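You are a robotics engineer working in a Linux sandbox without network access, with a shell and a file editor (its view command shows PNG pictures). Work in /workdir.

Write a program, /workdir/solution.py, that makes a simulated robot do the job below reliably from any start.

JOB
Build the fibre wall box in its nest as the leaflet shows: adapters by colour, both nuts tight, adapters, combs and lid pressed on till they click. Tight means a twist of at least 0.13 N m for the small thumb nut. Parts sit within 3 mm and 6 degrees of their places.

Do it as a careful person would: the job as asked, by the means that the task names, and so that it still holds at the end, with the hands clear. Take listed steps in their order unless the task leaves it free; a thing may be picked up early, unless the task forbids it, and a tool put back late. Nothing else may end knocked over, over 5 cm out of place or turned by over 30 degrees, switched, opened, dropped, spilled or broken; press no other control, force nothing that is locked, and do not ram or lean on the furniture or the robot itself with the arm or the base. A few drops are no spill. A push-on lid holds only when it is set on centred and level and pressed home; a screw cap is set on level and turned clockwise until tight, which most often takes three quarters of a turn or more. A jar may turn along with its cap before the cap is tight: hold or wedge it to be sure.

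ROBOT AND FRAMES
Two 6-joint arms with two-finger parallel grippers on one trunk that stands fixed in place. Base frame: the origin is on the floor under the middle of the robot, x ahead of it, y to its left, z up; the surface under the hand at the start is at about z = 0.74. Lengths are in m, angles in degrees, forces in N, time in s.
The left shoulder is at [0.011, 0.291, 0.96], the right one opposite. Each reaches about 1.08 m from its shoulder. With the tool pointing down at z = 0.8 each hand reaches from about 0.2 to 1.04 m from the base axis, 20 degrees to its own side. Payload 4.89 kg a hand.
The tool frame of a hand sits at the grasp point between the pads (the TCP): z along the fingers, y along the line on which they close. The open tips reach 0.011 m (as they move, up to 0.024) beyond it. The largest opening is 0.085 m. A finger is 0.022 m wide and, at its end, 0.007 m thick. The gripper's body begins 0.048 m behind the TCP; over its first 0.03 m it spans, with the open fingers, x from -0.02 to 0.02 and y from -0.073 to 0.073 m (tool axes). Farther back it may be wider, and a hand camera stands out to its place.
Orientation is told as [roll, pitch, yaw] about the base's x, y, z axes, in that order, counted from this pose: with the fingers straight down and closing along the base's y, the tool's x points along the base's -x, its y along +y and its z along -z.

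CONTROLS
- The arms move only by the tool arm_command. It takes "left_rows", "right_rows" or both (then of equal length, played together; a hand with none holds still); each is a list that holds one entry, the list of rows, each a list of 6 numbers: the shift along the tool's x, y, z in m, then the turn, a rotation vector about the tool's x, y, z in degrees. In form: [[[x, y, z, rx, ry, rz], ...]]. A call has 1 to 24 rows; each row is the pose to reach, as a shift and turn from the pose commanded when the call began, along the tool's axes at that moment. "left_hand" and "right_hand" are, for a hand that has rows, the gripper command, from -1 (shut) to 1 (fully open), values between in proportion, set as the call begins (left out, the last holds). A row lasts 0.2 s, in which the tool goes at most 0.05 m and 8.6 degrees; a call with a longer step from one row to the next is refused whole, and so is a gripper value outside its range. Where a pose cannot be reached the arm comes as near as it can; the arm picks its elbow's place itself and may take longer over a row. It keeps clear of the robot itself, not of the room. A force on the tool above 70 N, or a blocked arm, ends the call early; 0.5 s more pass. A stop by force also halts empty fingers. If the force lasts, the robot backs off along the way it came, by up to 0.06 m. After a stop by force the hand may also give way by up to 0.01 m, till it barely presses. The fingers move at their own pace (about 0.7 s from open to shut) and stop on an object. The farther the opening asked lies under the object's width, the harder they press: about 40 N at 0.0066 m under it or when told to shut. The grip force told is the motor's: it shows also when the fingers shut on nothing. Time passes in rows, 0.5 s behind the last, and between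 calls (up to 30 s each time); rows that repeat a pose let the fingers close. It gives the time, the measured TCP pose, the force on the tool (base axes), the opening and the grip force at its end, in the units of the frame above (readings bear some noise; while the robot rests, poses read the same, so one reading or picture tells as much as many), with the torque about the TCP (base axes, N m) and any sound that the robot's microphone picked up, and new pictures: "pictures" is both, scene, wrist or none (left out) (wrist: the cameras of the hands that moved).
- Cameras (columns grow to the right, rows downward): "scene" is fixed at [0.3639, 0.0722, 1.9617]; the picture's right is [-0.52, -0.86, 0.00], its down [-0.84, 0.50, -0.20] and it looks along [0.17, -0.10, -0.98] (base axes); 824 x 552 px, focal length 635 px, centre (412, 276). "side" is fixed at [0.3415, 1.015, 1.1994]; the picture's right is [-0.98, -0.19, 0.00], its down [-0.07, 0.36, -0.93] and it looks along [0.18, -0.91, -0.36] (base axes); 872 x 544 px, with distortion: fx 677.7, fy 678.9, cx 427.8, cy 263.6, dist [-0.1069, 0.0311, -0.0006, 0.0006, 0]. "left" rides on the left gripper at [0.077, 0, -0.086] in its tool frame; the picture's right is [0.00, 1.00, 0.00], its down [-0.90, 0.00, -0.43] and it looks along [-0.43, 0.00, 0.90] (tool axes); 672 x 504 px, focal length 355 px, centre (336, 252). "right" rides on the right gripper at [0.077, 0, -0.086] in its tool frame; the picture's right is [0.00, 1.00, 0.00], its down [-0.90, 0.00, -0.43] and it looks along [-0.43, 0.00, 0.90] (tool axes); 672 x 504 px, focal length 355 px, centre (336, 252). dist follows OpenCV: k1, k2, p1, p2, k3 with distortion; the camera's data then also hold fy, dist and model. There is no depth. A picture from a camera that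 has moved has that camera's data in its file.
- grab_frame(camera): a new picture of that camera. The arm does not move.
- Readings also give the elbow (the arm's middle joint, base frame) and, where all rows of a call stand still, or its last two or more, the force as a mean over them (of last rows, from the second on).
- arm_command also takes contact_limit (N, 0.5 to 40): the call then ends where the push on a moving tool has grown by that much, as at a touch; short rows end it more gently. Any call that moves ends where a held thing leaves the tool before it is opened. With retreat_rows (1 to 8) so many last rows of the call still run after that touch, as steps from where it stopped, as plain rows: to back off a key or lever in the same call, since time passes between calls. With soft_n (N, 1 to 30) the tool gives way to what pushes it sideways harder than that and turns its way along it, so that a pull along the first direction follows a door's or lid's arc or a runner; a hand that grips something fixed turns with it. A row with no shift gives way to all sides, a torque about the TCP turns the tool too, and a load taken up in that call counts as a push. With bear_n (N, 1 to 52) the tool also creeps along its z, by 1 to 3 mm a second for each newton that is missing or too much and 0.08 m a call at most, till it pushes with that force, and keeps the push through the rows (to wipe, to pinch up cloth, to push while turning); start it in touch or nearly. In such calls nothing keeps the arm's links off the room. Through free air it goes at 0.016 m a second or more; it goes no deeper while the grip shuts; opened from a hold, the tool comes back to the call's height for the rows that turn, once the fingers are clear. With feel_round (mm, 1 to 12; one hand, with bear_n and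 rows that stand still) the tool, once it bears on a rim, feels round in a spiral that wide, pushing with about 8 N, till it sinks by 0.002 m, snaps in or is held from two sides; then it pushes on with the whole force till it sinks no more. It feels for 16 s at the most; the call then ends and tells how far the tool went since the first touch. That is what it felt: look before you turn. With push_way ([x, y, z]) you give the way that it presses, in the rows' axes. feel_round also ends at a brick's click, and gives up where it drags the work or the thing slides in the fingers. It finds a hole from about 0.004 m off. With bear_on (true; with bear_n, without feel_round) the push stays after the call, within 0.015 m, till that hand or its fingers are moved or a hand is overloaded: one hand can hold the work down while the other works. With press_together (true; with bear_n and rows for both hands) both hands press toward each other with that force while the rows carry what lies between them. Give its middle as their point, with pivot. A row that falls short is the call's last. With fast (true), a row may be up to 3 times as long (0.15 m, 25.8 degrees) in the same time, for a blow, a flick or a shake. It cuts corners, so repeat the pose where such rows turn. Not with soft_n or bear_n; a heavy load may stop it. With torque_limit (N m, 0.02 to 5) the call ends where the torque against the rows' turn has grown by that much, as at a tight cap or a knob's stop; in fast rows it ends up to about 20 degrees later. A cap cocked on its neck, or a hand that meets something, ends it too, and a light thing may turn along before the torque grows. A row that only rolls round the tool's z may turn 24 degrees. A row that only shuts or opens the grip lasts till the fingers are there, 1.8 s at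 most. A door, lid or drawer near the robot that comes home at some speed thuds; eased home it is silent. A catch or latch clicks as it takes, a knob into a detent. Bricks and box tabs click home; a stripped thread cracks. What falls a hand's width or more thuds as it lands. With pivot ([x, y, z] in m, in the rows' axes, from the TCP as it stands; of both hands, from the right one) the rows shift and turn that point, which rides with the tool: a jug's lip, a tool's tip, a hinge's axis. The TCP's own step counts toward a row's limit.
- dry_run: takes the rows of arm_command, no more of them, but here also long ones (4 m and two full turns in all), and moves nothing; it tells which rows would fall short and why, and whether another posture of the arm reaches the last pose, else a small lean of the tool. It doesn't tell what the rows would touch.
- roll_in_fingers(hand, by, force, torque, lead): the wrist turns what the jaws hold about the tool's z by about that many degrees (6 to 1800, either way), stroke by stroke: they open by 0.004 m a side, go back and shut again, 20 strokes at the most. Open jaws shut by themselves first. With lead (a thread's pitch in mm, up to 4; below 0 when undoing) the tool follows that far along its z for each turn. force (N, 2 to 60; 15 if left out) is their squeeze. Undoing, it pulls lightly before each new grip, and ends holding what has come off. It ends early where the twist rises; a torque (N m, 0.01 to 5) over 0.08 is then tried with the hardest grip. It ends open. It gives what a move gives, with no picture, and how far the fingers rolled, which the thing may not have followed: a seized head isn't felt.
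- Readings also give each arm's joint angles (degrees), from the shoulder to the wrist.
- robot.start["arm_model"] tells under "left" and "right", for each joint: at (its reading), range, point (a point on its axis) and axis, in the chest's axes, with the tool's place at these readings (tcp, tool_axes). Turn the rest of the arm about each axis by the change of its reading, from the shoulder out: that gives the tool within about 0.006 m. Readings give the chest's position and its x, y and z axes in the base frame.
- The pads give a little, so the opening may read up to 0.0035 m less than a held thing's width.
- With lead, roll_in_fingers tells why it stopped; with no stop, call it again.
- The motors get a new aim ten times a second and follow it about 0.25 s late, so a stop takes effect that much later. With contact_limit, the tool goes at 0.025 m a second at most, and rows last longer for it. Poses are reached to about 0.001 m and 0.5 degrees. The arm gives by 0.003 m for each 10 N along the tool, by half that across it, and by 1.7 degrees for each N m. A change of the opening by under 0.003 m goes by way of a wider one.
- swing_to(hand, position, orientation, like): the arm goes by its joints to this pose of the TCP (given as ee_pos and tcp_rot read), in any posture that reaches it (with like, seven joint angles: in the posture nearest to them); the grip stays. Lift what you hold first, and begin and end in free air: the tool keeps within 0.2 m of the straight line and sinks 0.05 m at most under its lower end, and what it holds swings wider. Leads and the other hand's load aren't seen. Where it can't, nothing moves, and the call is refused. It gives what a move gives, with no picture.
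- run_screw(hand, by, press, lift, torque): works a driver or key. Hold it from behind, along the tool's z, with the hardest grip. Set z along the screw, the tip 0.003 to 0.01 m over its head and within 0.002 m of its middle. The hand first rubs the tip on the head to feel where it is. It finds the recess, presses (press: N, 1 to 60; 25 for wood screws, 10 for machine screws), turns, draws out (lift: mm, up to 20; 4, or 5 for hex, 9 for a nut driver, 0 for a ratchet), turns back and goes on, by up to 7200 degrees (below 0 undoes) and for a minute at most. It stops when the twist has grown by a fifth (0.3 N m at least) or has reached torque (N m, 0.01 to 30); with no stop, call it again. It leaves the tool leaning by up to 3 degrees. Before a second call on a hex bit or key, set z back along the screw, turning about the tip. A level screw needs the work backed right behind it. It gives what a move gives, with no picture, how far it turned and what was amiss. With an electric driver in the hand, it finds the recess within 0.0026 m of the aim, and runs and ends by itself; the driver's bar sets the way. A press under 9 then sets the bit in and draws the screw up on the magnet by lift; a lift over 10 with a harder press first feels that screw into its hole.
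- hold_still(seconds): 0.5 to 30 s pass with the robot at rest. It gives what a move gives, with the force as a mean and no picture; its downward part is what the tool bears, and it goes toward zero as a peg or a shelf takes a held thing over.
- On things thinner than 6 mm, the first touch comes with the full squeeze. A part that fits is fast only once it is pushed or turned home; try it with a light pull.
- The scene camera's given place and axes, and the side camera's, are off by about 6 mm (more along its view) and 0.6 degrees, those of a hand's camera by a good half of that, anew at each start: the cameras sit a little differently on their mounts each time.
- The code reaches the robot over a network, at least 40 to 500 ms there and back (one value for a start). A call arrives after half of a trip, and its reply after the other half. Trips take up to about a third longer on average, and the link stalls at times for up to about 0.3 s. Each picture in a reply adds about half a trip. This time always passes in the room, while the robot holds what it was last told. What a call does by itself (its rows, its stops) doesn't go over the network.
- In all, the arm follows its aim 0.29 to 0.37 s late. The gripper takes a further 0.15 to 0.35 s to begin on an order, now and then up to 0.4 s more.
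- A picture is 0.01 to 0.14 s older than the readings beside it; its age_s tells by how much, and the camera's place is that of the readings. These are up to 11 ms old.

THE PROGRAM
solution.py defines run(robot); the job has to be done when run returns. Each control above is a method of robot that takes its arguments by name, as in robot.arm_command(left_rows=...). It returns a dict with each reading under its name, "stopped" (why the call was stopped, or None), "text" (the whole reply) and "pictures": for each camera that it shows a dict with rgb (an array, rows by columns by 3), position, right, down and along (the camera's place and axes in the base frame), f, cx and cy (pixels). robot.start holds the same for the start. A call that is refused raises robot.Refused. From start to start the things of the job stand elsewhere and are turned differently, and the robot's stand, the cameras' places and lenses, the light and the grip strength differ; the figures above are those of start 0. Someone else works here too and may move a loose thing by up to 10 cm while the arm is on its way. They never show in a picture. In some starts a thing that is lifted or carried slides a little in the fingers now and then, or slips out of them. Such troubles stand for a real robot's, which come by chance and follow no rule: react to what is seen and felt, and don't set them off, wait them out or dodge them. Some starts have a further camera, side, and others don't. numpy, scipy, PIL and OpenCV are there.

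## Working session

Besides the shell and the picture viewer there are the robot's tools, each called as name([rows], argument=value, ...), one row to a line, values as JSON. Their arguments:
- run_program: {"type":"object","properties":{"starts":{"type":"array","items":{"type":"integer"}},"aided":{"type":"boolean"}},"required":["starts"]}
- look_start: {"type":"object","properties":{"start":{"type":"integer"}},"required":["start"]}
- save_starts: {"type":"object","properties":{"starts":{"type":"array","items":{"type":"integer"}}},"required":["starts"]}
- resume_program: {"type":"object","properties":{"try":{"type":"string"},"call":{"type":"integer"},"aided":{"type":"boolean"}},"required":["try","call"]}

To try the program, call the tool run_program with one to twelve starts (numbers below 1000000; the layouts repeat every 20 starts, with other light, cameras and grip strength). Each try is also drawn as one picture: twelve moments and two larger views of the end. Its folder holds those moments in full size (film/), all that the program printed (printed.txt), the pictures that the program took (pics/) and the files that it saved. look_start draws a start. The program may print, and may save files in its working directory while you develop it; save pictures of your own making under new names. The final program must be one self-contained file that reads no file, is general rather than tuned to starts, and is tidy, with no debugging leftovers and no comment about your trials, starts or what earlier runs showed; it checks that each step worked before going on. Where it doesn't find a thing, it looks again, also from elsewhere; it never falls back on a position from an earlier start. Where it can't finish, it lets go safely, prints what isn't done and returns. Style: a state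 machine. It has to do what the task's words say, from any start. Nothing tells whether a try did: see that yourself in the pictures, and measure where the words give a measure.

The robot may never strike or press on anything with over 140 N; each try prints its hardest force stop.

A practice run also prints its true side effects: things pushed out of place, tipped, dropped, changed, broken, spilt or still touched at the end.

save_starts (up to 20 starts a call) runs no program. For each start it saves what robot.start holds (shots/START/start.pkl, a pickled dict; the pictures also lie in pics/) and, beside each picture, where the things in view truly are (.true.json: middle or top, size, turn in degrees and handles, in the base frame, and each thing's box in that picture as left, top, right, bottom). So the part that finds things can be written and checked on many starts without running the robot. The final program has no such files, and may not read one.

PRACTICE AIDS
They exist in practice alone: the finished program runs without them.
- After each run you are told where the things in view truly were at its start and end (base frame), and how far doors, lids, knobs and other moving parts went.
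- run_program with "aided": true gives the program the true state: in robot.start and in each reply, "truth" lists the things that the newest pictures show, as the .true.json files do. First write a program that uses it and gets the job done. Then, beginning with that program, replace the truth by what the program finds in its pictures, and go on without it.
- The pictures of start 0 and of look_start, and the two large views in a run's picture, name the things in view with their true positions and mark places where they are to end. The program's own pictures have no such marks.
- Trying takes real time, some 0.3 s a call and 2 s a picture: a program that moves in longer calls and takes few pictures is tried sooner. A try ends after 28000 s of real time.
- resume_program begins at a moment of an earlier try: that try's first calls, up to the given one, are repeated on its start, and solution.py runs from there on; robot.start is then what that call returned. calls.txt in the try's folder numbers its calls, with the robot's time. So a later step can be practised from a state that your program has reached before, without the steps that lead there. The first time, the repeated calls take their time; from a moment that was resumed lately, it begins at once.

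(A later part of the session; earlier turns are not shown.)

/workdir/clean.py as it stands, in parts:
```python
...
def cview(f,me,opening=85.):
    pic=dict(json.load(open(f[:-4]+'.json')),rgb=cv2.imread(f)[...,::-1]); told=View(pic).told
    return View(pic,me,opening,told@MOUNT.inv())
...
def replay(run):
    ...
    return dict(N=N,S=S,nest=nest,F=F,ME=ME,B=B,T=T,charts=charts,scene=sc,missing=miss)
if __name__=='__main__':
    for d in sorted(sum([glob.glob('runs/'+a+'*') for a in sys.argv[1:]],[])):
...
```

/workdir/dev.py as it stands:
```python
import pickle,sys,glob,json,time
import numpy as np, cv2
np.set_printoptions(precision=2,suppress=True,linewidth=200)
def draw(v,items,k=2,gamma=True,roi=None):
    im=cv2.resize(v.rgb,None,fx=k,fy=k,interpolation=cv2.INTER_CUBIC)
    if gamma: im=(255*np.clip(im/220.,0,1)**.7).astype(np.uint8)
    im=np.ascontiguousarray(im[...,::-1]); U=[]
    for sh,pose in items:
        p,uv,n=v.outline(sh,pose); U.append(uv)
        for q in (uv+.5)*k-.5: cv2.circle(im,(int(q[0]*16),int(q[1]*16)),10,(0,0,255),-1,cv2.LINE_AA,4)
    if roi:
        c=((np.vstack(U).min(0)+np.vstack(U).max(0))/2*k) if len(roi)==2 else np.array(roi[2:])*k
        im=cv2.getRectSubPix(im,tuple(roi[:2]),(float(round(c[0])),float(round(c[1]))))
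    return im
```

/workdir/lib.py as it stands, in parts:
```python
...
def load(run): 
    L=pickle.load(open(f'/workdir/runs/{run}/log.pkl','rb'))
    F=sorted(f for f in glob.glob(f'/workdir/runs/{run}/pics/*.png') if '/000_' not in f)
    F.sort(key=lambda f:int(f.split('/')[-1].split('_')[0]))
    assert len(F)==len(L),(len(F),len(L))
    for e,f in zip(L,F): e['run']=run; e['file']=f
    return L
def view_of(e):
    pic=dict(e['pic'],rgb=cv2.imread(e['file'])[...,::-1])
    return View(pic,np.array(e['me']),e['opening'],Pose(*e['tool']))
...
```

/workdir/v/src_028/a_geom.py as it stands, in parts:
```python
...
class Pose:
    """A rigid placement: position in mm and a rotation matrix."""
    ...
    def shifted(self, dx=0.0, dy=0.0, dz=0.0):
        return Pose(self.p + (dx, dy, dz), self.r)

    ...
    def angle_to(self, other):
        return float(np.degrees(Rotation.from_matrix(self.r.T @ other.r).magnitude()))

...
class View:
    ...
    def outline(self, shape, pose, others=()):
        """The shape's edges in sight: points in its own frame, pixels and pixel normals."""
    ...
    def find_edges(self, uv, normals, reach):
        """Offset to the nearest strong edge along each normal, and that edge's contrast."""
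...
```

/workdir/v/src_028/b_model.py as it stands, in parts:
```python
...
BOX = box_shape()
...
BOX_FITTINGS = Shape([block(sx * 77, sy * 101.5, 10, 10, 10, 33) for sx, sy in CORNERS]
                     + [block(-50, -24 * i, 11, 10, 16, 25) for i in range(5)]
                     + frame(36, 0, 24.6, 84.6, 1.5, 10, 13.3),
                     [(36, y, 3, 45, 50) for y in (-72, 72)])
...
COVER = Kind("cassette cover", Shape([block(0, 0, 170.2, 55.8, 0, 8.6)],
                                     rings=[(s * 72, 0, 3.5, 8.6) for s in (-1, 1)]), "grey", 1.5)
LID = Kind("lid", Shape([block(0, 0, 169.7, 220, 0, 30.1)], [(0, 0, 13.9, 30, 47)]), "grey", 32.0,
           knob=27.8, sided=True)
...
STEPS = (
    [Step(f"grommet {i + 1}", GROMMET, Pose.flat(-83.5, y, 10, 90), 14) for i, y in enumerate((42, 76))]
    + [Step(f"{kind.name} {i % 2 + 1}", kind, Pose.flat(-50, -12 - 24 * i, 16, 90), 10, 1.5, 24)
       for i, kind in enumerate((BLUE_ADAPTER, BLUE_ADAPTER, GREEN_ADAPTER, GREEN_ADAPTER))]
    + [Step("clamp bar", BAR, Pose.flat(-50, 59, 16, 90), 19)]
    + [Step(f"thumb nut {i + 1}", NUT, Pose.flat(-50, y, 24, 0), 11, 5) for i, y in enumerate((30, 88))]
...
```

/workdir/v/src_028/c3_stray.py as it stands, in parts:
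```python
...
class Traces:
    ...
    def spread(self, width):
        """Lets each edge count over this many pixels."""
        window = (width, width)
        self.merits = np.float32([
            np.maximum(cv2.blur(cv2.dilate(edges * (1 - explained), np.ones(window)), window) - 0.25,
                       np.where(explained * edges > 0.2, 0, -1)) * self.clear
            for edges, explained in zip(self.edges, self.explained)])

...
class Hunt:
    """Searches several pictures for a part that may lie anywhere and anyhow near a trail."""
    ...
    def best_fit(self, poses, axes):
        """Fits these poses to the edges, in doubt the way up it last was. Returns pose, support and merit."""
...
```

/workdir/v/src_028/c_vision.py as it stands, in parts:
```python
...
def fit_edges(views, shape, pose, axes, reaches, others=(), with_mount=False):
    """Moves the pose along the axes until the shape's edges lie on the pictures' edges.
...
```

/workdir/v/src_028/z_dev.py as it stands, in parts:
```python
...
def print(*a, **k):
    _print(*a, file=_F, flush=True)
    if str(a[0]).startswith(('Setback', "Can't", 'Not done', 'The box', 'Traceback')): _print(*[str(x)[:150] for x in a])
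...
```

```bash
cd /workdir; cat > t45.py <<'E'
# seat test offline: search views, current step (empty) vs previous step (filled)
from lib import *
import itertools
def tally(views, shape, pose, others):
    n=g=0
    for v in views:
        p,uv,nr=v.outline(shape,pose,others)
        if len(p):
            off,con=v.find_edges(uv,nr,2); n+=len(p); g+=np.sum((con>0.05)&(abs(off)<1.0))
    return np.array([n,g])
def test(views,box,k):
    st=STEPS[k]; known=[(BOX,box),(BOX_FITTINGS,box)]+[(s.kind.shape,box@s.seat) for s in STEPS[:k]]
    seat=box@st.seat
    f,s1=fit_edges(views,st.kind.shape,seat,np.vstack([st.kind.free_axes,np.eye(6)[2]]),(4,3,2,1.5),known)
    h=np.zeros(2)
    for i,(sh,po) in enumerate(known):
        o=known[:i]+known[i+1:]
        h+=tally(views,sh,po,o)-tally(views,sh,po,o+[(st.kind.shape,f)])
    own=tally(views,st.kind.shape,f,known)
    return s1,f.p-seat.p,f.angle_to(seat),own,h
if __name__=='__main__':
  for d in sorted(sum([glob.glob('runs/'+a+'*') for a in sys.argv[1:]],[])):
    L=load(d[5:]); G=[]
    for e in L:
        if 'trail' in e:
            if G and G[-1][-1]['trail'] is e['trail'] and e['call']-G[-1][-1]['call']<5: G[-1].append(e)
            else: G.append([e])
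    for g in G:
        V=[view_of(e) for e in g]; box=Pose(*g[0]['box']); n=g[0]['fitted']
        for lab,k in (('neg',n),('pos',n-1)):
            if k<0: continue
            s1,dp,a,own,h=test(V,box,k)
            if own[0]>30: print(lab,STEPS[k].kind.name.replace(' ','_'),'s %.2f'%s1,'dxy %.1f dz %.1f a %.1f'%(np.hypot(*dp[:2]),dp[2],a),'own',own[0],'hid %d %.2f'%(h[0],h[1]/max(h[0],1)),d[5:],g[0]['call'],flush=True)
E
time python3 t45.py 018 027 > v/seat.txt; sort -k2,2 -k1,1 -k4,4n v/seat.txt | cut -c1-110
```

```text
neg blue_adapter s 0.06 dxy 7.3 dz -4.6 a 3.2 own 270 hid 43 0.49 018_start91 81
neg blue_adapter s 0.09 dxy 4.7 dz -0.9 a 1.3 own 199 hid 52 0.56 018_start93 81
neg blue_adapter s 0.12 dxy 1.6 dz 0.2 a 0.3 own 568 hid 140 0.49 018_start94 98
neg blue_adapter s 0.17 dxy 0.7 dz -0.4 a 0.3 own 508 hid 113 0.73 018_start91 114
neg blue_adapter s 0.18 dxy 1.4 dz 1.9 a 4.2 own 650 hid 163 0.48 027_start1034 120
neg blue_adapter s 0.20 dxy 2.4 dz -4.0 a 3.1 own 437 hid 65 0.86 018_start94 219
neg blue_adapter s 0.22 dxy 2.0 dz -3.2 a 1.3 own 399 hid 49 0.67 018_start94 186
neg blue_adapter s 0.22 dxy 2.0 dz -3.7 a 0.3 own 458 hid 61 0.72 018_start94 167
neg blue_adapter s 0.24 dxy 1.4 dz 0.7 a 0.9 own 405 hid 71 0.37 018_start95 126
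neg blue_adapter s 0.25 dxy 2.4 dz 0.4 a 3.0 own 246 hid 67 0.64 018_start94 117
neg blue_adapter s 0.30 dxy 3.2 dz -5.5 a 0.7 own 489 hid 62 0.77 018_start95 147
neg blue_adapter s 0.72 dxy 11.5 dz -7.6 a 1.0 own 137 hid 52 0.62 018_start92 95
neg blue_adapter s 0.97 dxy 1.0 dz -0.3 a 0.0 own 420 hid 135 0.29 018_start94 148
pos blue_adapter s 0.91 dxy 0.0 dz -0.1 a 0.2 own 356 hid 96 0.24 018_start90 155
pos blue_adapter s 0.91 dxy 0.5 dz -0.6 a 0.6 own 356 hid 80 0.04 027_start1034 120
pos blue_adapter s 0.92 dxy 0.2 dz 0.4 a 0.4 own 651 hid 123 0.41 018_start91 265
pos blue_adapter s 0.92 dxy 3.3 dz 3.2 a 0.2 own 165 hid 63 0.41 018_start92 95
pos blue_adapter s 0.93 dxy 0.5 dz 0.3 a 0.7 own 615 hid 144 0.35 018_start94 219
pos blue_adapter s 0.93 dxy 1.1 dz -0.0 a 0.5 own 466 hid 120 0.44 018_start91 177
pos blue_adapter s 0.94 dxy 0.2 dz 0.4 a 0.4 own 666 hid 120 0.42 018_start91 246
pos blue_adapter s 0.95 dxy 0.5 dz 0.2 a 0.5 own 621 hid 98 0.13 018_start91 227
pos blue_adapter s 0.95 dxy 0.8 dz 0.0 a 0.2 own 466 hid 92 0.22 018_start91 157
pos blue_adapter s 0.96 dxy 0.6 dz -0.4 a 0.1 own 419 hid 105 0.23 018_start90 175
pos blue_adapter s 0.96 dxy 0.6 dz 0.1 a 0.1 own 481 hid 91 0.25 018_start95 194
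pos blue_adapter s 0.96 dxy 0.8 dz 0.1 a 0.4 own 574 hid 112 0.45 018_start91 196
pos blue_adapter s 0.96 dxy 0.8 dz 0.9 a 0.1 own 455 hid 120 0.38 018_start95 213
pos blue_adapter s 0.97 dxy 0.8 dz 0.0 a 0.1 own 614 hid 135 0.27 018_start91 114
neg cassette s 0.05 dxy 1.3 dz -1.6 a 0.5 own 621 hid 941 0.61 018_start94 602
neg cassette s 0.08 dxy 4.2 dz -1.0 a 1.8 own 342 hid 339 0.81 018_start95 490
neg cassette s 0.10 dxy 0.7 dz -2.2 a 0.3 own 1200 hid 2272 0.28 018_start97 423
neg cassette s 0.13 dxy 8.2 dz -3.9 a 3.0 own 583 hid 578 0.73 018_start97 445
neg cassette s 0.14 dxy 1.2 dz -0.8 a 0.5 own 1317 hid 2331 0.21 018_start94 583
pos cassette s 0.90 dxy 0.9 dz -0.1 a 0.0 own 1379 hid 1678 0.19 018_start101 399
pos cassette s 0.92 dxy 0.1 dz -0.3 a 0.3 own 1488 hid 2147 0.18 018_start98 395
pos cassette s 0.92 dxy 3.7 dz -2.7 a 0.0 own 154 hid 249 0.09 018_start97 478
pos cassette s 0.94 dxy 0.3 dz -0.1 a 0.5 own 1098 hid 1438 0.23 018_start98 414
pos cassette s 0.96 dxy 0.3 dz 0.6 a 0.2 own 939 hid 797 0.30 018_start92 411
neg cassette_cover s 0.16 dxy 1.7 dz -0.5 a 1.1 own 854 hid 4910 0.17 027_start1034 461
neg cassette_cover s 0.29 dxy 1.3 dz -1.4 a 0.5 own 321 hid 2808 0.45 027_start1034 529
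neg cassette_cover s 0.30 dxy 1.3 dz 2.2 a 0.3 own 888 hid 4473 0.23 027_start1034 510
neg cassette_cover s 0.30 dxy 2.9 dz -2.7 a 0.1 own 275 hid 2460 0.87 018_start94 709
neg cassette_cover s 0.32 dxy 0.6 dz -0.2 a 0.5 own 674 hid 4510 0.88 018_start98 471
neg cassette_cover s 0.36 dxy 1.5 dz 3.5 a 0.0 own 907 hid 4951 0.25 027_start1034 485
neg cassette_cover s 0.38 dxy 0.4 dz 1.0 a 0.2 own 995 hid 4929 0.87 018_start98 527
neg cassette_cover s 0.41 dxy 2.3 dz 0.4 a 0.1 own 677 hid 4208 0.26 027_start1034 437
neg cassette_cover s 0.43 dxy 0.2 dz 1.5 a 0.2 own 892 hid 4897 0.87 018_start98 499
neg cassette_cover s 0.43 dxy 1.0 dz -2.5 a 0.3 own 818 hid 4835 0.86 018_start98 556
neg cassette_cover s 0.52 dxy 0.7 dz -3.5 a 0.1 own 540 hid 4185 0.38 027_start1034 547
neg cassette_cover s 0.57 dxy 2.9 dz -2.9 a 0.1 own 216 hid 1818 0.70 018_start99 483
neg cassette_cover s 0.61 dxy 1.3 dz -4.9 a 0.0 own 454 hid 1499 0.59 018_start99 464
pos cassette_cover s 0.34 dxy 1.8 dz -0.3 a 0.5 own 514 hid 3406 0.07 018_start91 530
pos cassette_cover s 0.60 dxy 0.9 dz -0.5 a 0.0 own 494 hid 3312 0.05 018_start100 465
pos cassette_cover s 0.91 dxy 2.9 dz -2.0 a 0.1 own 78 hid 103 0.24 018_start91 549
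pos cassette_cover s 1.00 dxy 1.3 dz -0.5 a 0.0 own 65 hid 186 0.19 018_start100 484
pos cassette_cover s 1.00 dxy 1.4 dz -0.5 a 0.0 own 59 hid 563 0.11 027_start1084 386
neg clamp_bar s 0.13 dxy 2.2 dz -3.2 a 0.5 own 426 hid 182 0.59 018_start98 138
neg clamp_bar s 0.15 dxy 2.5 dz -4.3 a 0.1 own 578 hid 229 0.60 018_start99 201
neg clamp_bar s 0.21 dxy 2.5 dz -2.0 a 0.9 own 167 hid 88 0.86 018_start92 176
neg clamp_bar s 0.32 dxy 3.3 dz -0.2 a 0.2 own 34 hid 28 0.61 018_start101 134
pos clamp_bar s 0.83 dxy 0.4 dz 0.1 a 0.5 own 589 hid 241 0.23 018_start90 235
pos clamp_bar s 0.84 dxy 1.1 dz -0.8 a 0.2 own 494 hid 204 0.28 018_start101 189
pos clamp_bar s 0.87 dxy 1.2 dz -0.0 a 0.1 own 556 hid 252 0.24 018_start98 183
pos clamp_bar s 0.87 dxy 1.4 dz -0.8 a 0.2 own 585 hid 228 0.29 018_start101 168
pos clamp_bar s 0.87 dxy 1.6 dz 0.0 a 0.4 own 658 hid 293 0.28 018_start90 257
pos clamp_bar s 0.88 dxy 1.0 dz -0.1 a 0.1 own 481 hid 205 0.23 018_start96 161
pos clamp_bar s 0.91 dxy 1.0 dz -0.8 a 0.6 own 477 hid 201 0.33 018_start97 218
pos clamp_bar s 0.92 dxy 0.5 dz 0.1 a 0.1 own 607 hid 248 0.22 018_start93 167
pos clamp_bar s 0.94 dxy 0.9 dz -0.9 a 0.5 own 489 hid 204 0.34 018_start97 239
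pos clamp_bar s 0.97 dxy 0.8 dz -1.0 a 2.1 own 57 hid 37 0.49 018_start100 167
neg comb s 0.14 dxy 2.6 dz -2.5 a 2.2 own 226 hid 0 0.00 018_start98 447
neg comb s 0.20 dxy 0.8 dz 0.3 a 0.1 own 1445 hid 0 0.00 018_start98 395
neg comb s 0.25 dxy 0.6 dz -0.4 a 1.6 own 476 hid 0 0.00 018_start101 399
neg comb s 0.27 dxy 1.4 dz -1.3 a 2.1 own 41 hid 0 0.00 018_start92 411
neg comb s 0.29 dxy 1.0 dz 1.8 a 0.9 own 987 hid 0 0.00 018_start100 418
neg comb s 0.36 dxy 1.2 dz 0.1 a 0.3 own 904 hid 0 0.00 018_start96 457
neg comb s 0.39 dxy 2.4 dz 1.6 a 1.4 own 573 hid 0 0.00 018_start98 414
neg comb s 0.64 dxy 0.9 dz 1.8 a 2.1 own 1699 hid 0 0.00 018_start100 399
neg comb s 0.73 dxy 0.5 dz 0.7 a 0.5 own 32 hid 0 0.00 018_start97 478
pos comb s 0.14 dxy 0.7 dz 1.1 a 0.6 own 1525 hid 0 0.00 027_start1034 461
pos comb s 0.23 dxy 1.2 dz 1.1 a 0.2 own 1834 hid 0 0.00 027_start1034 485
pos comb s 0.24 dxy 0.8 dz 0.4 a 0.2 own 1627 hid 0 0.00 027_start1034 510
pos comb s 0.29 dxy 0.9 dz 0.4 a 0.6 own 1627 hid 0 0.00 027_start1034 437
pos comb s 0.78 dxy 0.7 dz -0.8 a 0.1 own 137 hid 0 0.00 018_start96 457
pos comb s 0.84 dxy 1.1 dz -0.3 a 0.4 own 1125 hid 0 0.00 027_start1034 547
pos comb s 0.87 dxy 3.3 dz 1.6 a 0.3 own 631 hid 0 0.00 018_start100 418
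pos comb s 0.88 dxy 0.5 dz 0.1 a 0.9 own 1645 hid 0 0.00 018_start98 527
pos comb s 0.90 dxy 0.8 dz 1.2 a 0.4 own 939 hid 0 0.00 018_start100 399
pos comb s 0.90 dxy 1.2 dz -0.3 a 0.3 own 670 hid 0 0.00 027_start1034 529
pos comb s 0.91 dxy 1.1 dz -0.7 a 0.2 own 643 hid 0 0.00 018_start99 483
pos comb s 0.92 dxy 0.4 dz 0.3 a 0.8 own 1678 hid 0 0.00 018_start98 556
pos comb s 0.92 dxy 0.5 dz -0.3 a 0.2 own 645 hid 0 0.00 018_start94 709
pos comb s 0.93 dxy 0.4 dz -0.1 a 0.8 own 1601 hid 0 0.00 018_start98 471
pos comb s 0.94 dxy 0.4 dz 0.1 a 0.9 own 1725 hid 0 0.00 018_start98 499
pos comb s 0.94 dxy 0.6 dz -0.0 a 0.1 own 1040 hid 0 0.00 018_start99 464
neg green_adapter s 0.20 dxy 2.5 dz -2.9 a 1.0 own 507 hid 88 0.84 018_start94 276
neg green_adapter s 0.21 dxy 1.4 dz -0.6 a 1.4 own 457 hid 79 0.67 018_start91 265
neg green_adapter s 0.21 dxy 1.9 dz 4.1 a 0.2 own 631 hid 149 0.45 018_start97 170
neg green_adapter s 0.24 dxy 0.7 dz -0.6 a 1.8 own 440 hid 91 0.84 018_start95 278
neg green_adapter s 0.26 dxy 1.0 dz 1.5 a 1.4 own 611 hid 111 0.74 018_start97 151
neg green_adapter s 0.27 dxy 1.2 dz 1.1 a 0.6 own 525 hid 125 0.64 018_start90 155
neg green_adapter s 0.27 dxy 4.3 dz -6.4 a 2.6 own 396 hid 49 0.78 018_start91 246
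neg green_adapter s 0.29 dxy 1.4 dz -2.7 a 0.2 own 464 hid 68 0.62 018_start91 177
neg green_adapter s 0.29 dxy 1.8 dz 4.2 a 0.4 own 591 hid 179 0.53 018_start95 213
neg green_adapter s 0.30 dxy 1.5 dz -2.5 a 0.9 own 466 hid 77 0.66 018_start91 196
neg green_adapter s 0.31 dxy 1.3 dz 0.8 a 0.2 own 577 hid 143 0.44 018_start95 194
neg green_adapter s 0.33 dxy 1.7 dz 3.5 a 1.6 own 648 hid 172 0.62 018_start90 175
neg green_adapter s 0.34 dxy 0.9 dz 0.9 a 0.8 own 504 hid 103 0.64 018_start91 157
neg green_adapter s 0.36 dxy 1.4 dz 1.2 a 0.2 own 560 hid 135 0.84 018_start95 298
neg green_adapter s 0.39 dxy 3.9 dz -6.8 a 0.7 own 391 hid 52 0.27 027_start302 165
neg green_adapter s 0.45 dxy 2.6 dz 3.8 a 3.7 own 672 hid 166 0.40 027_start302 146
neg green_adapter s 0.88 dxy 1.2 dz 0.6 a 0.6 own 586 hid 136 0.40 018_start95 257
neg green_adapter s 0.90 dxy 0.3 dz 0.2 a 0.4 own 641 hid 137 0.23 018_start91 227
pos green_adapter s 0.79 dxy 3.4 dz 2.5 a 0.3 own 163 hid 58 0.40 018_start98 138
pos green_adapter s 0.89 dxy 0.2 dz 0.3 a 0.3 own 582 hid 107 0.08 018_start97 151
pos green_adapter s 0.90 dxy 0.6 dz 0.1 a 0.0 own 661 hid 119 0.34 018_start94 276
pos green_adapter s 0.90 dxy 0.9 dz -0.6 a 1.6 own 248 hid 58 0.14 018_start99 201
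pos green_adapter s 0.95 dxy 0.8 dz 0.5 a 0.6 own 394 hid 87 0.17 018_start97 170
pos green_adapter s 0.95 dxy 1.0 dz 0.3 a 0.0 own 655 hid 129 0.24 027_start302 146
pos green_adapter s 0.96 dxy 1.0 dz 0.7 a 0.1 own 684 hid 115 0.36 027_start302 165
pos green_adapter s 0.97 dxy 0.7 dz 0.7 a 0.1 own 592 hid 117 0.27 018_start95 257
pos green_adapter s 0.97 dxy 0.8 dz 0.7 a 0.3 own 474 hid 129 0.38 018_start95 278
pos green_adapter s 0.98 dxy 0.9 dz 0.4 a 0.5 own 402 hid 118 0.43 018_start95 298
neg grommet s 0.15 dxy 1.3 dz 2.1 a 2.6 own 810 hid 144 0.86 018_start99 77
neg grommet s 0.18 dxy 1.1 dz -0.1 a 6.1 own 521 hid 60 0.88 018_start99 55
neg grommet s 0.23 dxy 0.4 dz 1.6 a 1.8 own 796 hid 148 0.70 018_start95 89
neg grommet s 0.26 dxy 0.7 dz -0.5 a 2.3 own 686 hid 118 0.83 018_start95 68
neg grommet s 0.33 dxy 1.2 dz -0.3 a 1.8 own 482 hid 78 0.77 018_start97 78
neg grommet s 0.54 dxy 3.8 dz -4.5 a 1.6 own 126 hid 18 0.72 018_start90 74
pos grommet s 0.79 dxy 0.9 dz -0.7 a 0.8 own 150 hid 26 0.88 018_start94 98
pos grommet s 0.80 dxy 0.9 dz -0.4 a 0.3 own 538 hid 78 0.63 018_start94 148
pos grommet s 0.80 dxy 3.4 dz -2.7 a 0.5 own 140 hid 20 0.45 018_start95 126
pos grommet s 0.82 dxy 2.0 dz -0.5 a 1.7 own 95 hid 31 0.39 018_start93 81
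pos grommet s 0.86 dxy 2.0 dz -2.4 a 0.8 own 126 hid 17 0.88 018_start91 81
pos grommet s 0.89 dxy 0.7 dz -0.3 a 0.5 own 753 hid 148 0.47 018_start95 147
pos grommet s 0.89 dxy 1.2 dz -0.5 a 0.2 own 648 hid 72 0.58 018_start97 78
pos grommet s 0.91 dxy 0.7 dz 0.1 a 0.1 own 761 hid 102 0.57 018_start95 68
pos grommet s 0.91 dxy 0.9 dz -0.7 a 0.7 own 476 hid 94 0.40 018_start94 167
pos grommet s 0.91 dxy 1.1 dz -0.7 a 0.8 own 395 hid 87 0.40 018_start94 186
pos grommet s 0.92 dxy 0.6 dz 0.1 a 0.5 own 794 hid 129 0.40 018_start95 89
pos grommet s 0.94 dxy 1.2 dz -0.6 a 0.5 own 241 hid 49 0.57 018_start90 74
neg lid s 0.11 dxy 1.1 dz -1.3 a 0.2 own 858 hid 8716 0.32 018_start91 530
neg lid s 0.12 dxy 0.2 dz -0.1 a 0.1 own 911 hid 8198 0.64 018_start100 465
neg lid s 0.27 dxy 1.9 dz -0.5 a 0.5 own 183 hid 1880 0.44 018_start91 549
neg lid s 0.29 dxy 2.2 dz -2.9 a 0.1 own 332 hid 5160 0.56 027_start1084 386
neg lid s 0.59 dxy 2.3 dz 0.9 a 0.2 own 198 hid 1147 0.65 018_start100 484
neg splitter s 0.06 dxy 2.0 dz -0.7 a 1.9 own 630 hid 338 0.50 027_start1015 246
neg splitter s 0.12 dxy 7.2 dz -6.3 a 0.3 own 575 hid 285 0.52 027_start302 361
neg splitter s 0.34 dxy 2.8 dz -0.1 a 0.4 own 395 hid 192 0.83 027_start1057 262
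neg splitter s 0.36 dxy 4.1 dz -1.4 a 0.5 own 209 hid 75 0.96 018_start96 278
neg splitter s 0.38 dxy 1.3 dz -1.8 a 0.6 own 384 hid 178 0.93 027_start302 340
neg splitter s 0.39 dxy 0.8 dz -2.2 a 0.0 own 679 hid 220 0.59 027_start302 321
neg splitter s 0.46 dxy 0.7 dz -4.7 a 0.1 own 122 hid 28 1.00 018_start93 368
pos splitter s 0.80 dxy 0.3 dz -1.1 a 0.2 own 624 hid 295 0.27 018_start93 401
pos splitter s 0.82 dxy 0.8 dz 0.0 a 0.3 own 698 hid 281 0.44 018_start92 319
pos splitter s 0.88 dxy 0.7 dz -0.4 a 0.3 own 589 hid 295 0.33 018_start101 322
pos splitter s 0.89 dxy 0.8 dz -0.5 a 0.1 own 355 hid 181 0.32 018_start92 338
neg spool s 0.06 dxy 0.8 dz 2.2 a 0.0 own 832 hid 121 0.66 018_start101 322
neg spool s 0.06 dxy 4.1 dz -1.7 a 0.0 own 318 hid 88 0.89 018_start92 338
neg spool s 0.07 dxy 1.0 dz 0.0 a 0.0 own 548 hid 33 0.88 018_start96 373
neg spool s 0.08 dxy 0.0 dz -0.6 a 0.0 own 645 hid 84 0.90 018_start96 394
neg spool s 0.10 dxy 1.8 dz 0.0 a 0.0 own 218 hid 54 0.91 018_start90 460
neg spool s 0.12 dxy 1.1 dz -2.0 a 0.0 own 131 hid 18 0.83 018_start93 401
neg spool s 0.14 dxy 1.3 dz -1.2 a 0.0 own 514 hid 42 0.69 018_start96 325
neg spool s 0.24 dxy 1.0 dz 1.1 a 0.0 own 220 hid 72 0.42 018_start96 349
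neg spool s 0.25 dxy 0.8 dz -1.8 a 0.0 own 547 hid 33 0.03 018_start92 319
pos spool s 0.15 dxy 0.7 dz -1.5 a 0.0 own 690 hid 32 0.00 018_start94 583
pos spool s 0.40 dxy 0.6 dz -0.5 a 0.0 own 689 hid 40 0.05 018_start97 423
pos spool s 0.69 dxy 0.5 dz -0.2 a 0.0 own 508 hid 121 0.19 018_start97 445
pos spool s 0.70 dxy 0.8 dz -1.4 a 0.0 own 240 hid 23 0.13 018_start96 394
pos spool s 0.81 dxy 1.1 dz -0.3 a 0.0 own 558 hid 120 0.21 018_start94 602
pos spool s 0.85 dxy 4.2 dz -2.3 a 0.0 own 137 hid 38 0.24 018_start95 490
pos spool s 0.86 dxy 1.1 dz -0.4 a 0.0 own 655 hid 54 0.28 018_start96 373
pos spool s 0.94 dxy 5.2 dz -4.3 a 0.0 own 158 hid 12 0.00 018_start96 325
neg thumb_nut s 0.18 dxy 1.9 dz -5.0 a 0.0 own 530 hid 125 0.77 018_start94 413
neg thumb_nut s 0.18 dxy 2.0 dz 1.4 a 0.0 own 806 hid 219 0.51 018_start90 257
neg thumb_nut s 0.19 dxy 1.1 dz -3.7 a 0.0 own 594 hid 138 0.57 018_start100 245
neg thumb_nut s 0.19 dxy 1.7 dz -4.3 a 0.0 own 454 hid 98 0.85 018_start94 392
neg thumb_nut s 0.19 dxy 3.0 dz -3.1 a 0.0 own 429 hid 117 0.57 018_start98 183
neg thumb_nut s 0.20 dxy 0.4 dz -2.4 a 0.0 own 755 hid 232 0.60 018_start99 283
neg thumb_nut s 0.22 dxy 0.6 dz -3.1 a 0.0 own 625 hid 145 0.77 018_start94 371
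neg thumb_nut s 0.23 dxy 1.2 dz 2.7 a 0.0 own 604 hid 169 0.44 018_start101 168
neg thumb_nut s 0.27 dxy 2.9 dz -0.9 a 0.0 own 372 hid 134 0.71 018_start96 161
neg thumb_nut s 0.28 dxy 2.0 dz -0.1 a 0.0 own 578 hid 180 0.75 018_start90 235
neg thumb_nut s 0.29 dxy 0.8 dz -1.7 a 0.0 own 791 hid 224 0.62 018_start93 285
neg thumb_nut s 0.30 dxy 0.4 dz -2.8 a 0.0 own 678 hid 161 0.49 018_start93 266
neg thumb_nut s 0.30 dxy 1.2 dz -0.6 a 0.0 own 773 hid 221 0.80 018_start94 431
neg thumb_nut s 0.31 dxy 0.7 dz -1.1 a 0.0 own 740 hid 227 0.80 018_start93 167
neg thumb_nut s 0.32 dxy 5.9 dz -3.7 a 0.0 own 303 hid 91 0.42 018_start101 189
neg thumb_nut s 0.39 dxy 4.5 dz -3.1 a 0.0 own 310 hid 95 0.57 018_start97 218
neg thumb_nut s 0.44 dxy 3.7 dz -2.1 a 0.0 own 383 hid 126 0.55 018_start97 239
pos thumb_nut s 0.78 dxy 0.4 dz -0.3 a 0.0 own 647 hid 154 0.41 027_start1015 246
pos thumb_nut s 0.86 dxy 0.4 dz -0.4 a 0.0 own 659 hid 175 0.43 018_start99 283
pos thumb_nut s 0.86 dxy 0.6 dz 0.4 a 0.0 own 618 hid 156 0.37 027_start302 361
pos thumb_nut s 0.87 dxy 0.5 dz -0.3 a 0.0 own 596 hid 160 0.47 018_start94 392
pos thumb_nut s 0.88 dxy 0.5 dz -0.4 a 0.0 own 534 hid 131 0.48 018_start94 413
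pos thumb_nut s 0.89 dxy 0.3 dz -0.4 a 0.0 own 335 hid 96 0.42 018_start94 371
pos thumb_nut s 0.89 dxy 0.3 dz 0.1 a 0.0 own 754 hid 222 0.48 018_start93 266
pos thumb_nut s 0.90 dxy 0.3 dz 0.2 a 0.0 own 770 hid 221 0.50 018_start93 285
pos thumb_nut s 0.91 dxy 0.2 dz -0.2 a 0.0 own 571 hid 168 0.40 018_start100 245
pos thumb_nut s 0.92 dxy 0.4 dz -0.2 a 0.0 own 766 hid 219 0.54 018_start94 431
pos thumb_nut s 0.97 dxy 0.5 dz -0.2 a 0.0 own 199 hid 57 0.61 027_start302 321
real	1m30.982s
user	1m29.842s
sys	0m0.143s
```

```bash
cd /workdir; cat > t46.py <<'E'
from clean import *
from t45 import test
r=replay('028_start316'); F={int(f.split('/')[-1].split('_')[0]):f for f in r['F']}
sc=r['scene']; sc.fitted=list(STEPS[:15]); sc.loose=[p for p in sc.loose if p.kind is LID]; box=r['B']['left']
for g in ((402,405,407,409),(427,430,432,434),(452,455,458,460),(479,482,484,486)):
    V=[cview(F[i],r['ME']['left']) for i in g]
    print(test(V,box,15)); print('   lid',test(V,box,16))
    sc.last_poses[COVER]=(box@STEPS[15].seat).shifted(dz=26)
    h=Hunt(V,r['T']['left'],COVER,sc)
    for t in h.traces: t.spread(3)
    print('   seat start',h.best_fit([box@STEPS[15].seat],np.eye(6))[1:])
E
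python3 t46.py; grep -h -A3 "^CHECK" runs/027*/dev.txt runs/018*/dev.txt | awk '/^CHECK/{n=$2" "$3} /fit check/{s=$NF; sub("s","",s); k=n; sub(/ [12]$/,"",k); if(!(k in lo)||s<lo[k])lo[k]=s; sum[k]+=s; c[k]++} END{for(k in lo)print k,lo[k],sum[k]/c[k]}'
```

```text
(0.809322033898305, array([-0.7, -0.6, -0. ]), 0.02153785110478784, array([471, 380]), array([2491.,  127.]))
   lid (0.13753213367609254, array([ 1. , -0.3, -1.7]), 0.14051281308878635, array([780, 106]), array([6789., 4677.]))
   seat start (0.8230616302186878, np.float64(0.04303900263937456))
(0.8268156424581006, array([-0.2, -0.4, -0.2]), 0.036757847910054264, array([716, 592]), array([4802.,  403.]))
   lid (0.0945945945945946, array([-0. ,  0.1, -3.5]), 0.09633514802390832, array([919,  72]), array([9101., 6784.]))
   seat start (0.8515406162464986, np.float64(0.09734041574278049))
(0.7122186495176849, array([-0.8, -0.5, -0.4]), 0.0814164032702129, array([623, 447]), array([4116.,  247.]))
   lid (0.17318435754189945, array([ 0.2, -1.5, -5.2]), 0.05698824887699552, array([717, 127]), array([7383., 5214.]))
   seat start (0.8181818181818182, np.float64(0.08332050393468568))
(0.9464566929133859, array([-0.4, -0.6, -0. ]), 0.034968801339286704, array([638, 608]), array([3601.,  305.]))
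   lid (0.25170068027210885, array([ 1.3, -1.2, -4.1]), 0.09955115463750637, array([1032,  263]), array([9509., 6663.]))
   seat start (0.9515625, np.float64(0.09528119788105999))
lid  0.55 0.716957
green adapter 0.78 0.9475
cassette cover 0.72 0.91913
comb 0.85 0.93625
cassette  0.92 0.9925
clamp bar 0.95 0.975417
spool 0.69 0.813125
splitter  0.57 0.74875
thumb nut 0.65 0.841875
blue adapter 0.88 0.962917
grommet 0.71 0.824583
```

```bash
cd /workdir; grep -h -E "hunt fit|^HUNT|Setback|  plan" runs/027_start1034/dev.txt | tail -42 | cut -c1-200; echo; for f in runs/018*/dev.txt; do grep -H -B2 -E "^HUNT (cassette|lid)" $f | cut -c1-170 | grep -v "^--"; done
```

```text
  plan right [ 695.3 -101.8  739.9] 6.0 21.5 False  grip [ -0.  -13.7  25.7] 90 0 lay 0 w 12.4 12.4 26.4 tool tilt 0
  plan right [ 687.4 -136.   739.9] 6.3 0.0 True  grip [ 0.   0.  25.2] 0 0 lay 0 w 27.4 27.4 41.4 tool tilt 0
  plan right [ 839.5 -278.   739.9] 82.7 0.5 True  grip [ 0.   0.  25.2] 0 0 lay 0 w 27.4 27.4 41.4 tool tilt 0
  plan right [ 842.9 -179.1  739.9] 99.0 0.6 True  grip [ 0.   0.  25.2] 0 0 lay 0 w 27.4 27.4 41.4 tool tilt 0
  plan right [612.3  71.3 739.9] 63.8 0.2 True  grip [ 0.   0.  25.7] 0 0 lay 0 w 15.6 15.6 29.6 tool tilt 0
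  plan right [543.  169.6 739.9] -0.0 0.3 True  grip [ 0.   0.  27.7] 90 0 lay 0 w 17.4 17.4 31.4 tool tilt 0
  plan left [542.  299.9 739.9] -0.0 0.0 True  grip [ 0.   0.  27.7] 0 0 lay 0 w 17.4 17.4 31.4 tool tilt 0
  plan right [ 540.6 -268.2  739.9] -6.0 0.1 True  grip [ 0.   0.  29.1] 0 0 lay 0 w 19.7 19.7 33.7 tool tilt 0
  plan right [ 559.3 -115.8  739.9] -0.0 0.4 True  grip [ 0.   0.  22.9] 90 0 lay 0 w 43.9 43.9 57.9 tool tilt 0
  plan right [ 831.4 -332.9  739.9] -0.0 0.0 True  grip [ 0.   0.  22.9] 0 0 lay 0 w 43.9 43.9 57.9 tool tilt 0
  plan right [ 975.8 -282.7  739.9] 145.5 17.0 False  grip [ 1.  -0.  22.5] 180 8 lay 8 w 56.0 56.0 70.0 tool tilt 8
  plan right [ 828.3 -273.8  739.9] 145.7 0.2 True  grip [ 0.   0.  21.2] 180 0 lay 0 w 56.0 56.0 70.0 tool tilt 0
  plan right [ 552.5 -215.7  739.9] -2.5 0.1 True  grip [ 0.   0.  27.4] 0 0 lay 0 w 23.7 23.7 37.7 tool tilt 0
  plan right [ 691.6 -435.8  739.9] 112.8 18.8 False  grip [ 2.9 -0.  29.4] 180 15 lay 15 w 23.7 23.7 37.7 tool tilt 15
  plan right [ 688.2 -295.5  739.9] 113.0 0.4 True  grip [ 0.   0.  27.4] 180 0 lay 0 w 23.7 23.7 37.7 tool tilt 0
  plan right [912.   -4.4 739.9] 81.2 22.4 False  grip [-17.3   0.   23.4] 0 15 lay 15 w 55.8 55.8 69.8 tool tilt 15
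  plan right [ 828.5 -155.6  739.9] 171.7 0.1 True  grip [ 0.   0.  21.3] 180 0 lay 0 w 55.8 55.8 69.8 tool tilt 0
Setback in INSERT: cassette cover does not go into its seat
Setback in SET_ASIDE: stopped in row 6 (right hand): the held thing left the tool; the commanded pose is now the measured one
     hunt fit [761.   43.8 779.2] up 1.00 yaw -90 s0.47 m0.09
     hunt fit [761.1  44.  779.4] up 0.93 yaw -90 s0.74 m0.21
HUNT cassette cover None [ 828.3 -156.3  761.1  727.6   45.   792.8]
     hunt fit [761.   44.  779.2] up 1.00 yaw -90 s0.30 m0.10
     hunt fit [761.3  44.3 779.4] up 0.93 yaw 90 s0.69 m0.24
HUNT cassette cover None [ 747.1 -105.1  739.9  746.3  194.9  739.9]
     hunt fit [760.9  43.  783.2] up 1.00 yaw 90 s0.37 m0.09
     hunt fit [761.3  44.1 779.6] up 0.93 yaw 90 s0.85 m0.28
HUNT cassette cover None [ 828.3 -156.3  761.1  727.6   45.   792.8]
     hunt fit [760.5  44.  779.2] up 1.00 yaw 90 s0.32 m0.07
     hunt fit [761.3  44.1 779.2] up 0.93 yaw -90 s0.79 m0.27
HUNT cassette cover (np.True_, 22) [ 747.1 -105.1  739.9  746.3  194.9  739.9]
  plan right [762.9  44.4 775.2] -89.9 12.4 False astray grip [ 0.   0.  21.3] 180 0 lay 0 w 55.8 55.8 69.8 tool tilt 22
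     hunt fit [586.8  43.4 744.2] up 1.00 yaw 90 s0.82 m0.78
     hunt fit [586.7  43.4 743.7] up 1.00 yaw 90 s0.84 m0.78
HUNT cassette cover (np.False_, 0) [586.7  44.1 739.9 586.7  44.1 739.9]
  plan right [586.4  43.5 739.9] 90.3 0.4 True  grip [ 0.   0.  21.3] 0 0 lay 0 w 55.8 55.8 69.8 tool tilt 0
Setback in CARRY: stopped in row 9 (right hand): the held thing left the tool; the commanded pose is now the measured one
     hunt fit [594.4  43.  744.2] up 1.00 yaw 92 s0.82 m0.80
     hunt fit [594.2  43.1 743.8] up 1.00 yaw 92 s0.86 m0.80
HUNT cassette cover (np.False_, 0) [586.7  43.7 761.3 700.4  44.6 789.4]
  plan right [593.8  43.3 739.9] 91.8 0.4 True  grip [ 0.   0.  21.3] 0 0 lay 0 w 55.8 55.8 69.8 tool tilt 0
  plan left [790.6 283.5 739.9] 99.4 0.1 True  grip [ 0.   0.  55.7] -90 0 lay 0 w 27.8 27.8 41.8 tool tilt 0

runs/018_start100/dev.txt-     hunt fit [711.7 240.3 782.9] up 1.00 yaw -179 s0.23 m0.23
runs/018_start100/dev.txt-     hunt fit [711.8 235.4 785.2] up 0.98 yaw -176 s0.84 m0.51
runs/018_start100/dev.txt:HUNT lid (np.True_, 11) [708.8 209.3 797.5 650.9  57.5 799.1]
runs/018_start100/dev.txt-     hunt fit [705.7 307.3 763.7] up 1.00 yaw 94 s0.95 m0.80
runs/018_start100/dev.txt-     hunt fit [705.7 307.3 763.7] up 1.00 yaw 94 s0.95 m0.80
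runs/018_start100/dev.txt:HUNT lid (np.False_, 0) [706.1 305.3 740.7 706.1 305.3 740.7]
runs/018_start91/dev.txt-     hunt fit [788.9  68.9 806. ] up 1.00 yaw -3 s0.22 m0.13
runs/018_start91/dev.txt-     hunt fit [796.5  64.9 784.7] up 0.98 yaw -3 s0.84 m0.55
runs/018_start91/dev.txt:HUNT lid (np.True_, 11) [803.3 101.1 797.7 750.3 -56.6 799.6]
runs/018_start91/dev.txt-     hunt fit [809.3 184.4 763.3] up 1.00 yaw 87 s0.93 m0.83
runs/018_start91/dev.txt-     hunt fit [809.2 184.4 763.2] up 1.00 yaw 87 s0.94 m0.84
runs/018_start91/dev.txt:HUNT lid (np.False_, 0) [808.6 185.2 740.  808.6 185.2 740. ]
runs/018_start94/dev.txt-     hunt fit [789.   10.1 768.8] up 1.00 yaw 77 s0.58 m0.33
runs/018_start94/dev.txt-     hunt fit [789.2  11.3 786. ] up 0.98 yaw 77 s0.95 m0.58
runs/018_start94/dev.txt:HUNT cassette (np.True_, 12) [ 804.6 -114.4  780.   783.6   44.8  799.2]
runs/018_start94/dev.txt-     hunt fit [ 786.5 -153.7  744.1] up 1.00 yaw -13 s0.82 m0.97
runs/018_start94/dev.txt-     hunt fit [ 786.5 -153.7  744.1] up 1.00 yaw -13 s0.82 m0.96
runs/018_start94/dev.txt:HUNT cassette (np.False_, 0) [ 787.1 -153.8  738.8  787.1 -153.8  738.8]
runs/018_start94/dev.txt-     hunt fit [587.5  47.1 744. ] up 1.00 yaw 90 s0.74 m0.81
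runs/018_start94/dev.txt-     hunt fit [587.4  47.  743.8] up 1.00 yaw 90 s0.76 m0.81
runs/018_start94/dev.txt:HUNT cassette cover (np.False_, 0) [588.2  48.  744.7 588.2  48.  744.7]
runs/018_start95/dev.txt-     hunt fit [ 823.3 -277.9  744.2] up 1.00 yaw -65 s0.90 m0.88
runs/018_start95/dev.txt-     hunt fit [ 823.3 -278.   744.7] up 1.00 yaw -65 s0.94 m0.88
runs/018_start95/dev.txt:HUNT cassette (np.False_, 0) [ 841.  -347.9  762.9  775.1 -114.   799.6]
runs/018_start97/dev.txt-     hunt fit [803.2   9.5 768.2] up 1.00 yaw -92 s0.29 m0.14
runs/018_start97/dev.txt-     hunt fit [800.9  10.4 779.9] up 0.80 yaw 83 s0.79 m0.40
runs/018_start97/dev.txt:HUNT cassette (np.True_, 37) [ 805.5 -124.5  780.8  782.    45.1  800.4]
runs/018_start97/dev.txt-     hunt fit [ 727.4 -193.4  744.5] up 1.00 yaw 38 s0.86 m0.97
runs/018_start97/dev.txt-     hunt fit [ 727.4 -193.4  744.7] up 1.00 yaw 38 s0.87 m0.97
runs/018_start97/dev.txt:HUNT cassette (np.False_, 0) [ 726.4 -194.9  744.4  726.4 -194.9  744.4]
runs/018_start98/dev.txt-     hunt fit [932.9  -5.7 743.6] up 1.00 yaw -92 s0.96 m0.80
runs/018_start98/dev.txt-     hunt fit [932.8  -5.7 744.1] up 1.00 yaw -92 s0.96 m0.80
runs/018_start98/dev.txt:HUNT cassette cover (np.False_, 0) [933.  -6. 740. 933.  -6. 740.]
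runs/018_start98/dev.txt-     hunt fit [932.9  -5.6 743.6] up 1.00 yaw -92 s0.96 m0.78
runs/018_start98/dev.txt-     hunt fit [932.8  -5.6 744.2] up 1.00 yaw -92 s0.96 m0.78
runs/018_start98/dev.txt:HUNT cassette cover (np.False_, 0) [932.   -7.  739.3 932.   -7.  739.3]
runs/018_start98/dev.txt-     hunt fit [933.1  -5.7 743.6] up 1.00 yaw 88 s0.98 m0.78
runs/018_start98/dev.txt-     hunt fit [933.   -5.7 744. ] up 1.00 yaw 88 s0.98 m0.77
runs/018_start98/dev.txt:HUNT cassette cover (np.False_, 0) [931.  -12.  739.3 931.  -12.  739.3]
runs/018_start98/dev.txt-     hunt fit [932.9  -5.6 743.6] up 1.00 yaw -92 s0.93 m0.77
runs/018_start98/dev.txt-     hunt fit [932.8  -5.6 744.1] up 1.00 yaw 88 s0.94 m0.74
runs/018_start98/dev.txt:HUNT cassette cover (np.False_, 0) [932.   -7.  739.3 932.   -7.  739.3]
runs/018_start99/dev.txt-     hunt fit [ 821.3 -117.6  749.8] up 1.00 yaw 12 s0.60 m0.74
runs/018_start99/dev.txt-     hunt fit [ 821.1 -117.2  747.5] up 0.99 yaw 12 s0.94 m0.83
runs/018_start99/dev.txt:HUNT cassette cover (np.True_, 6) [ 827.7 -153.7  762.3  805.4  -53.8  800. ]
runs/018_start99/dev.txt-     hunt fit [ 828.6 -153.3  744.2] up 1.00 yaw 12 s0.95 m0.82
runs/018_start99/dev.txt-     hunt fit [ 828.6 -153.3  744.4] up 1.00 yaw 12 s0.95 m0.83
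runs/018_start99/dev.txt:HUNT cassette cover (np.False_, 0) [ 828.7 -154.   740.1  828.7 -154.   740.1]
```

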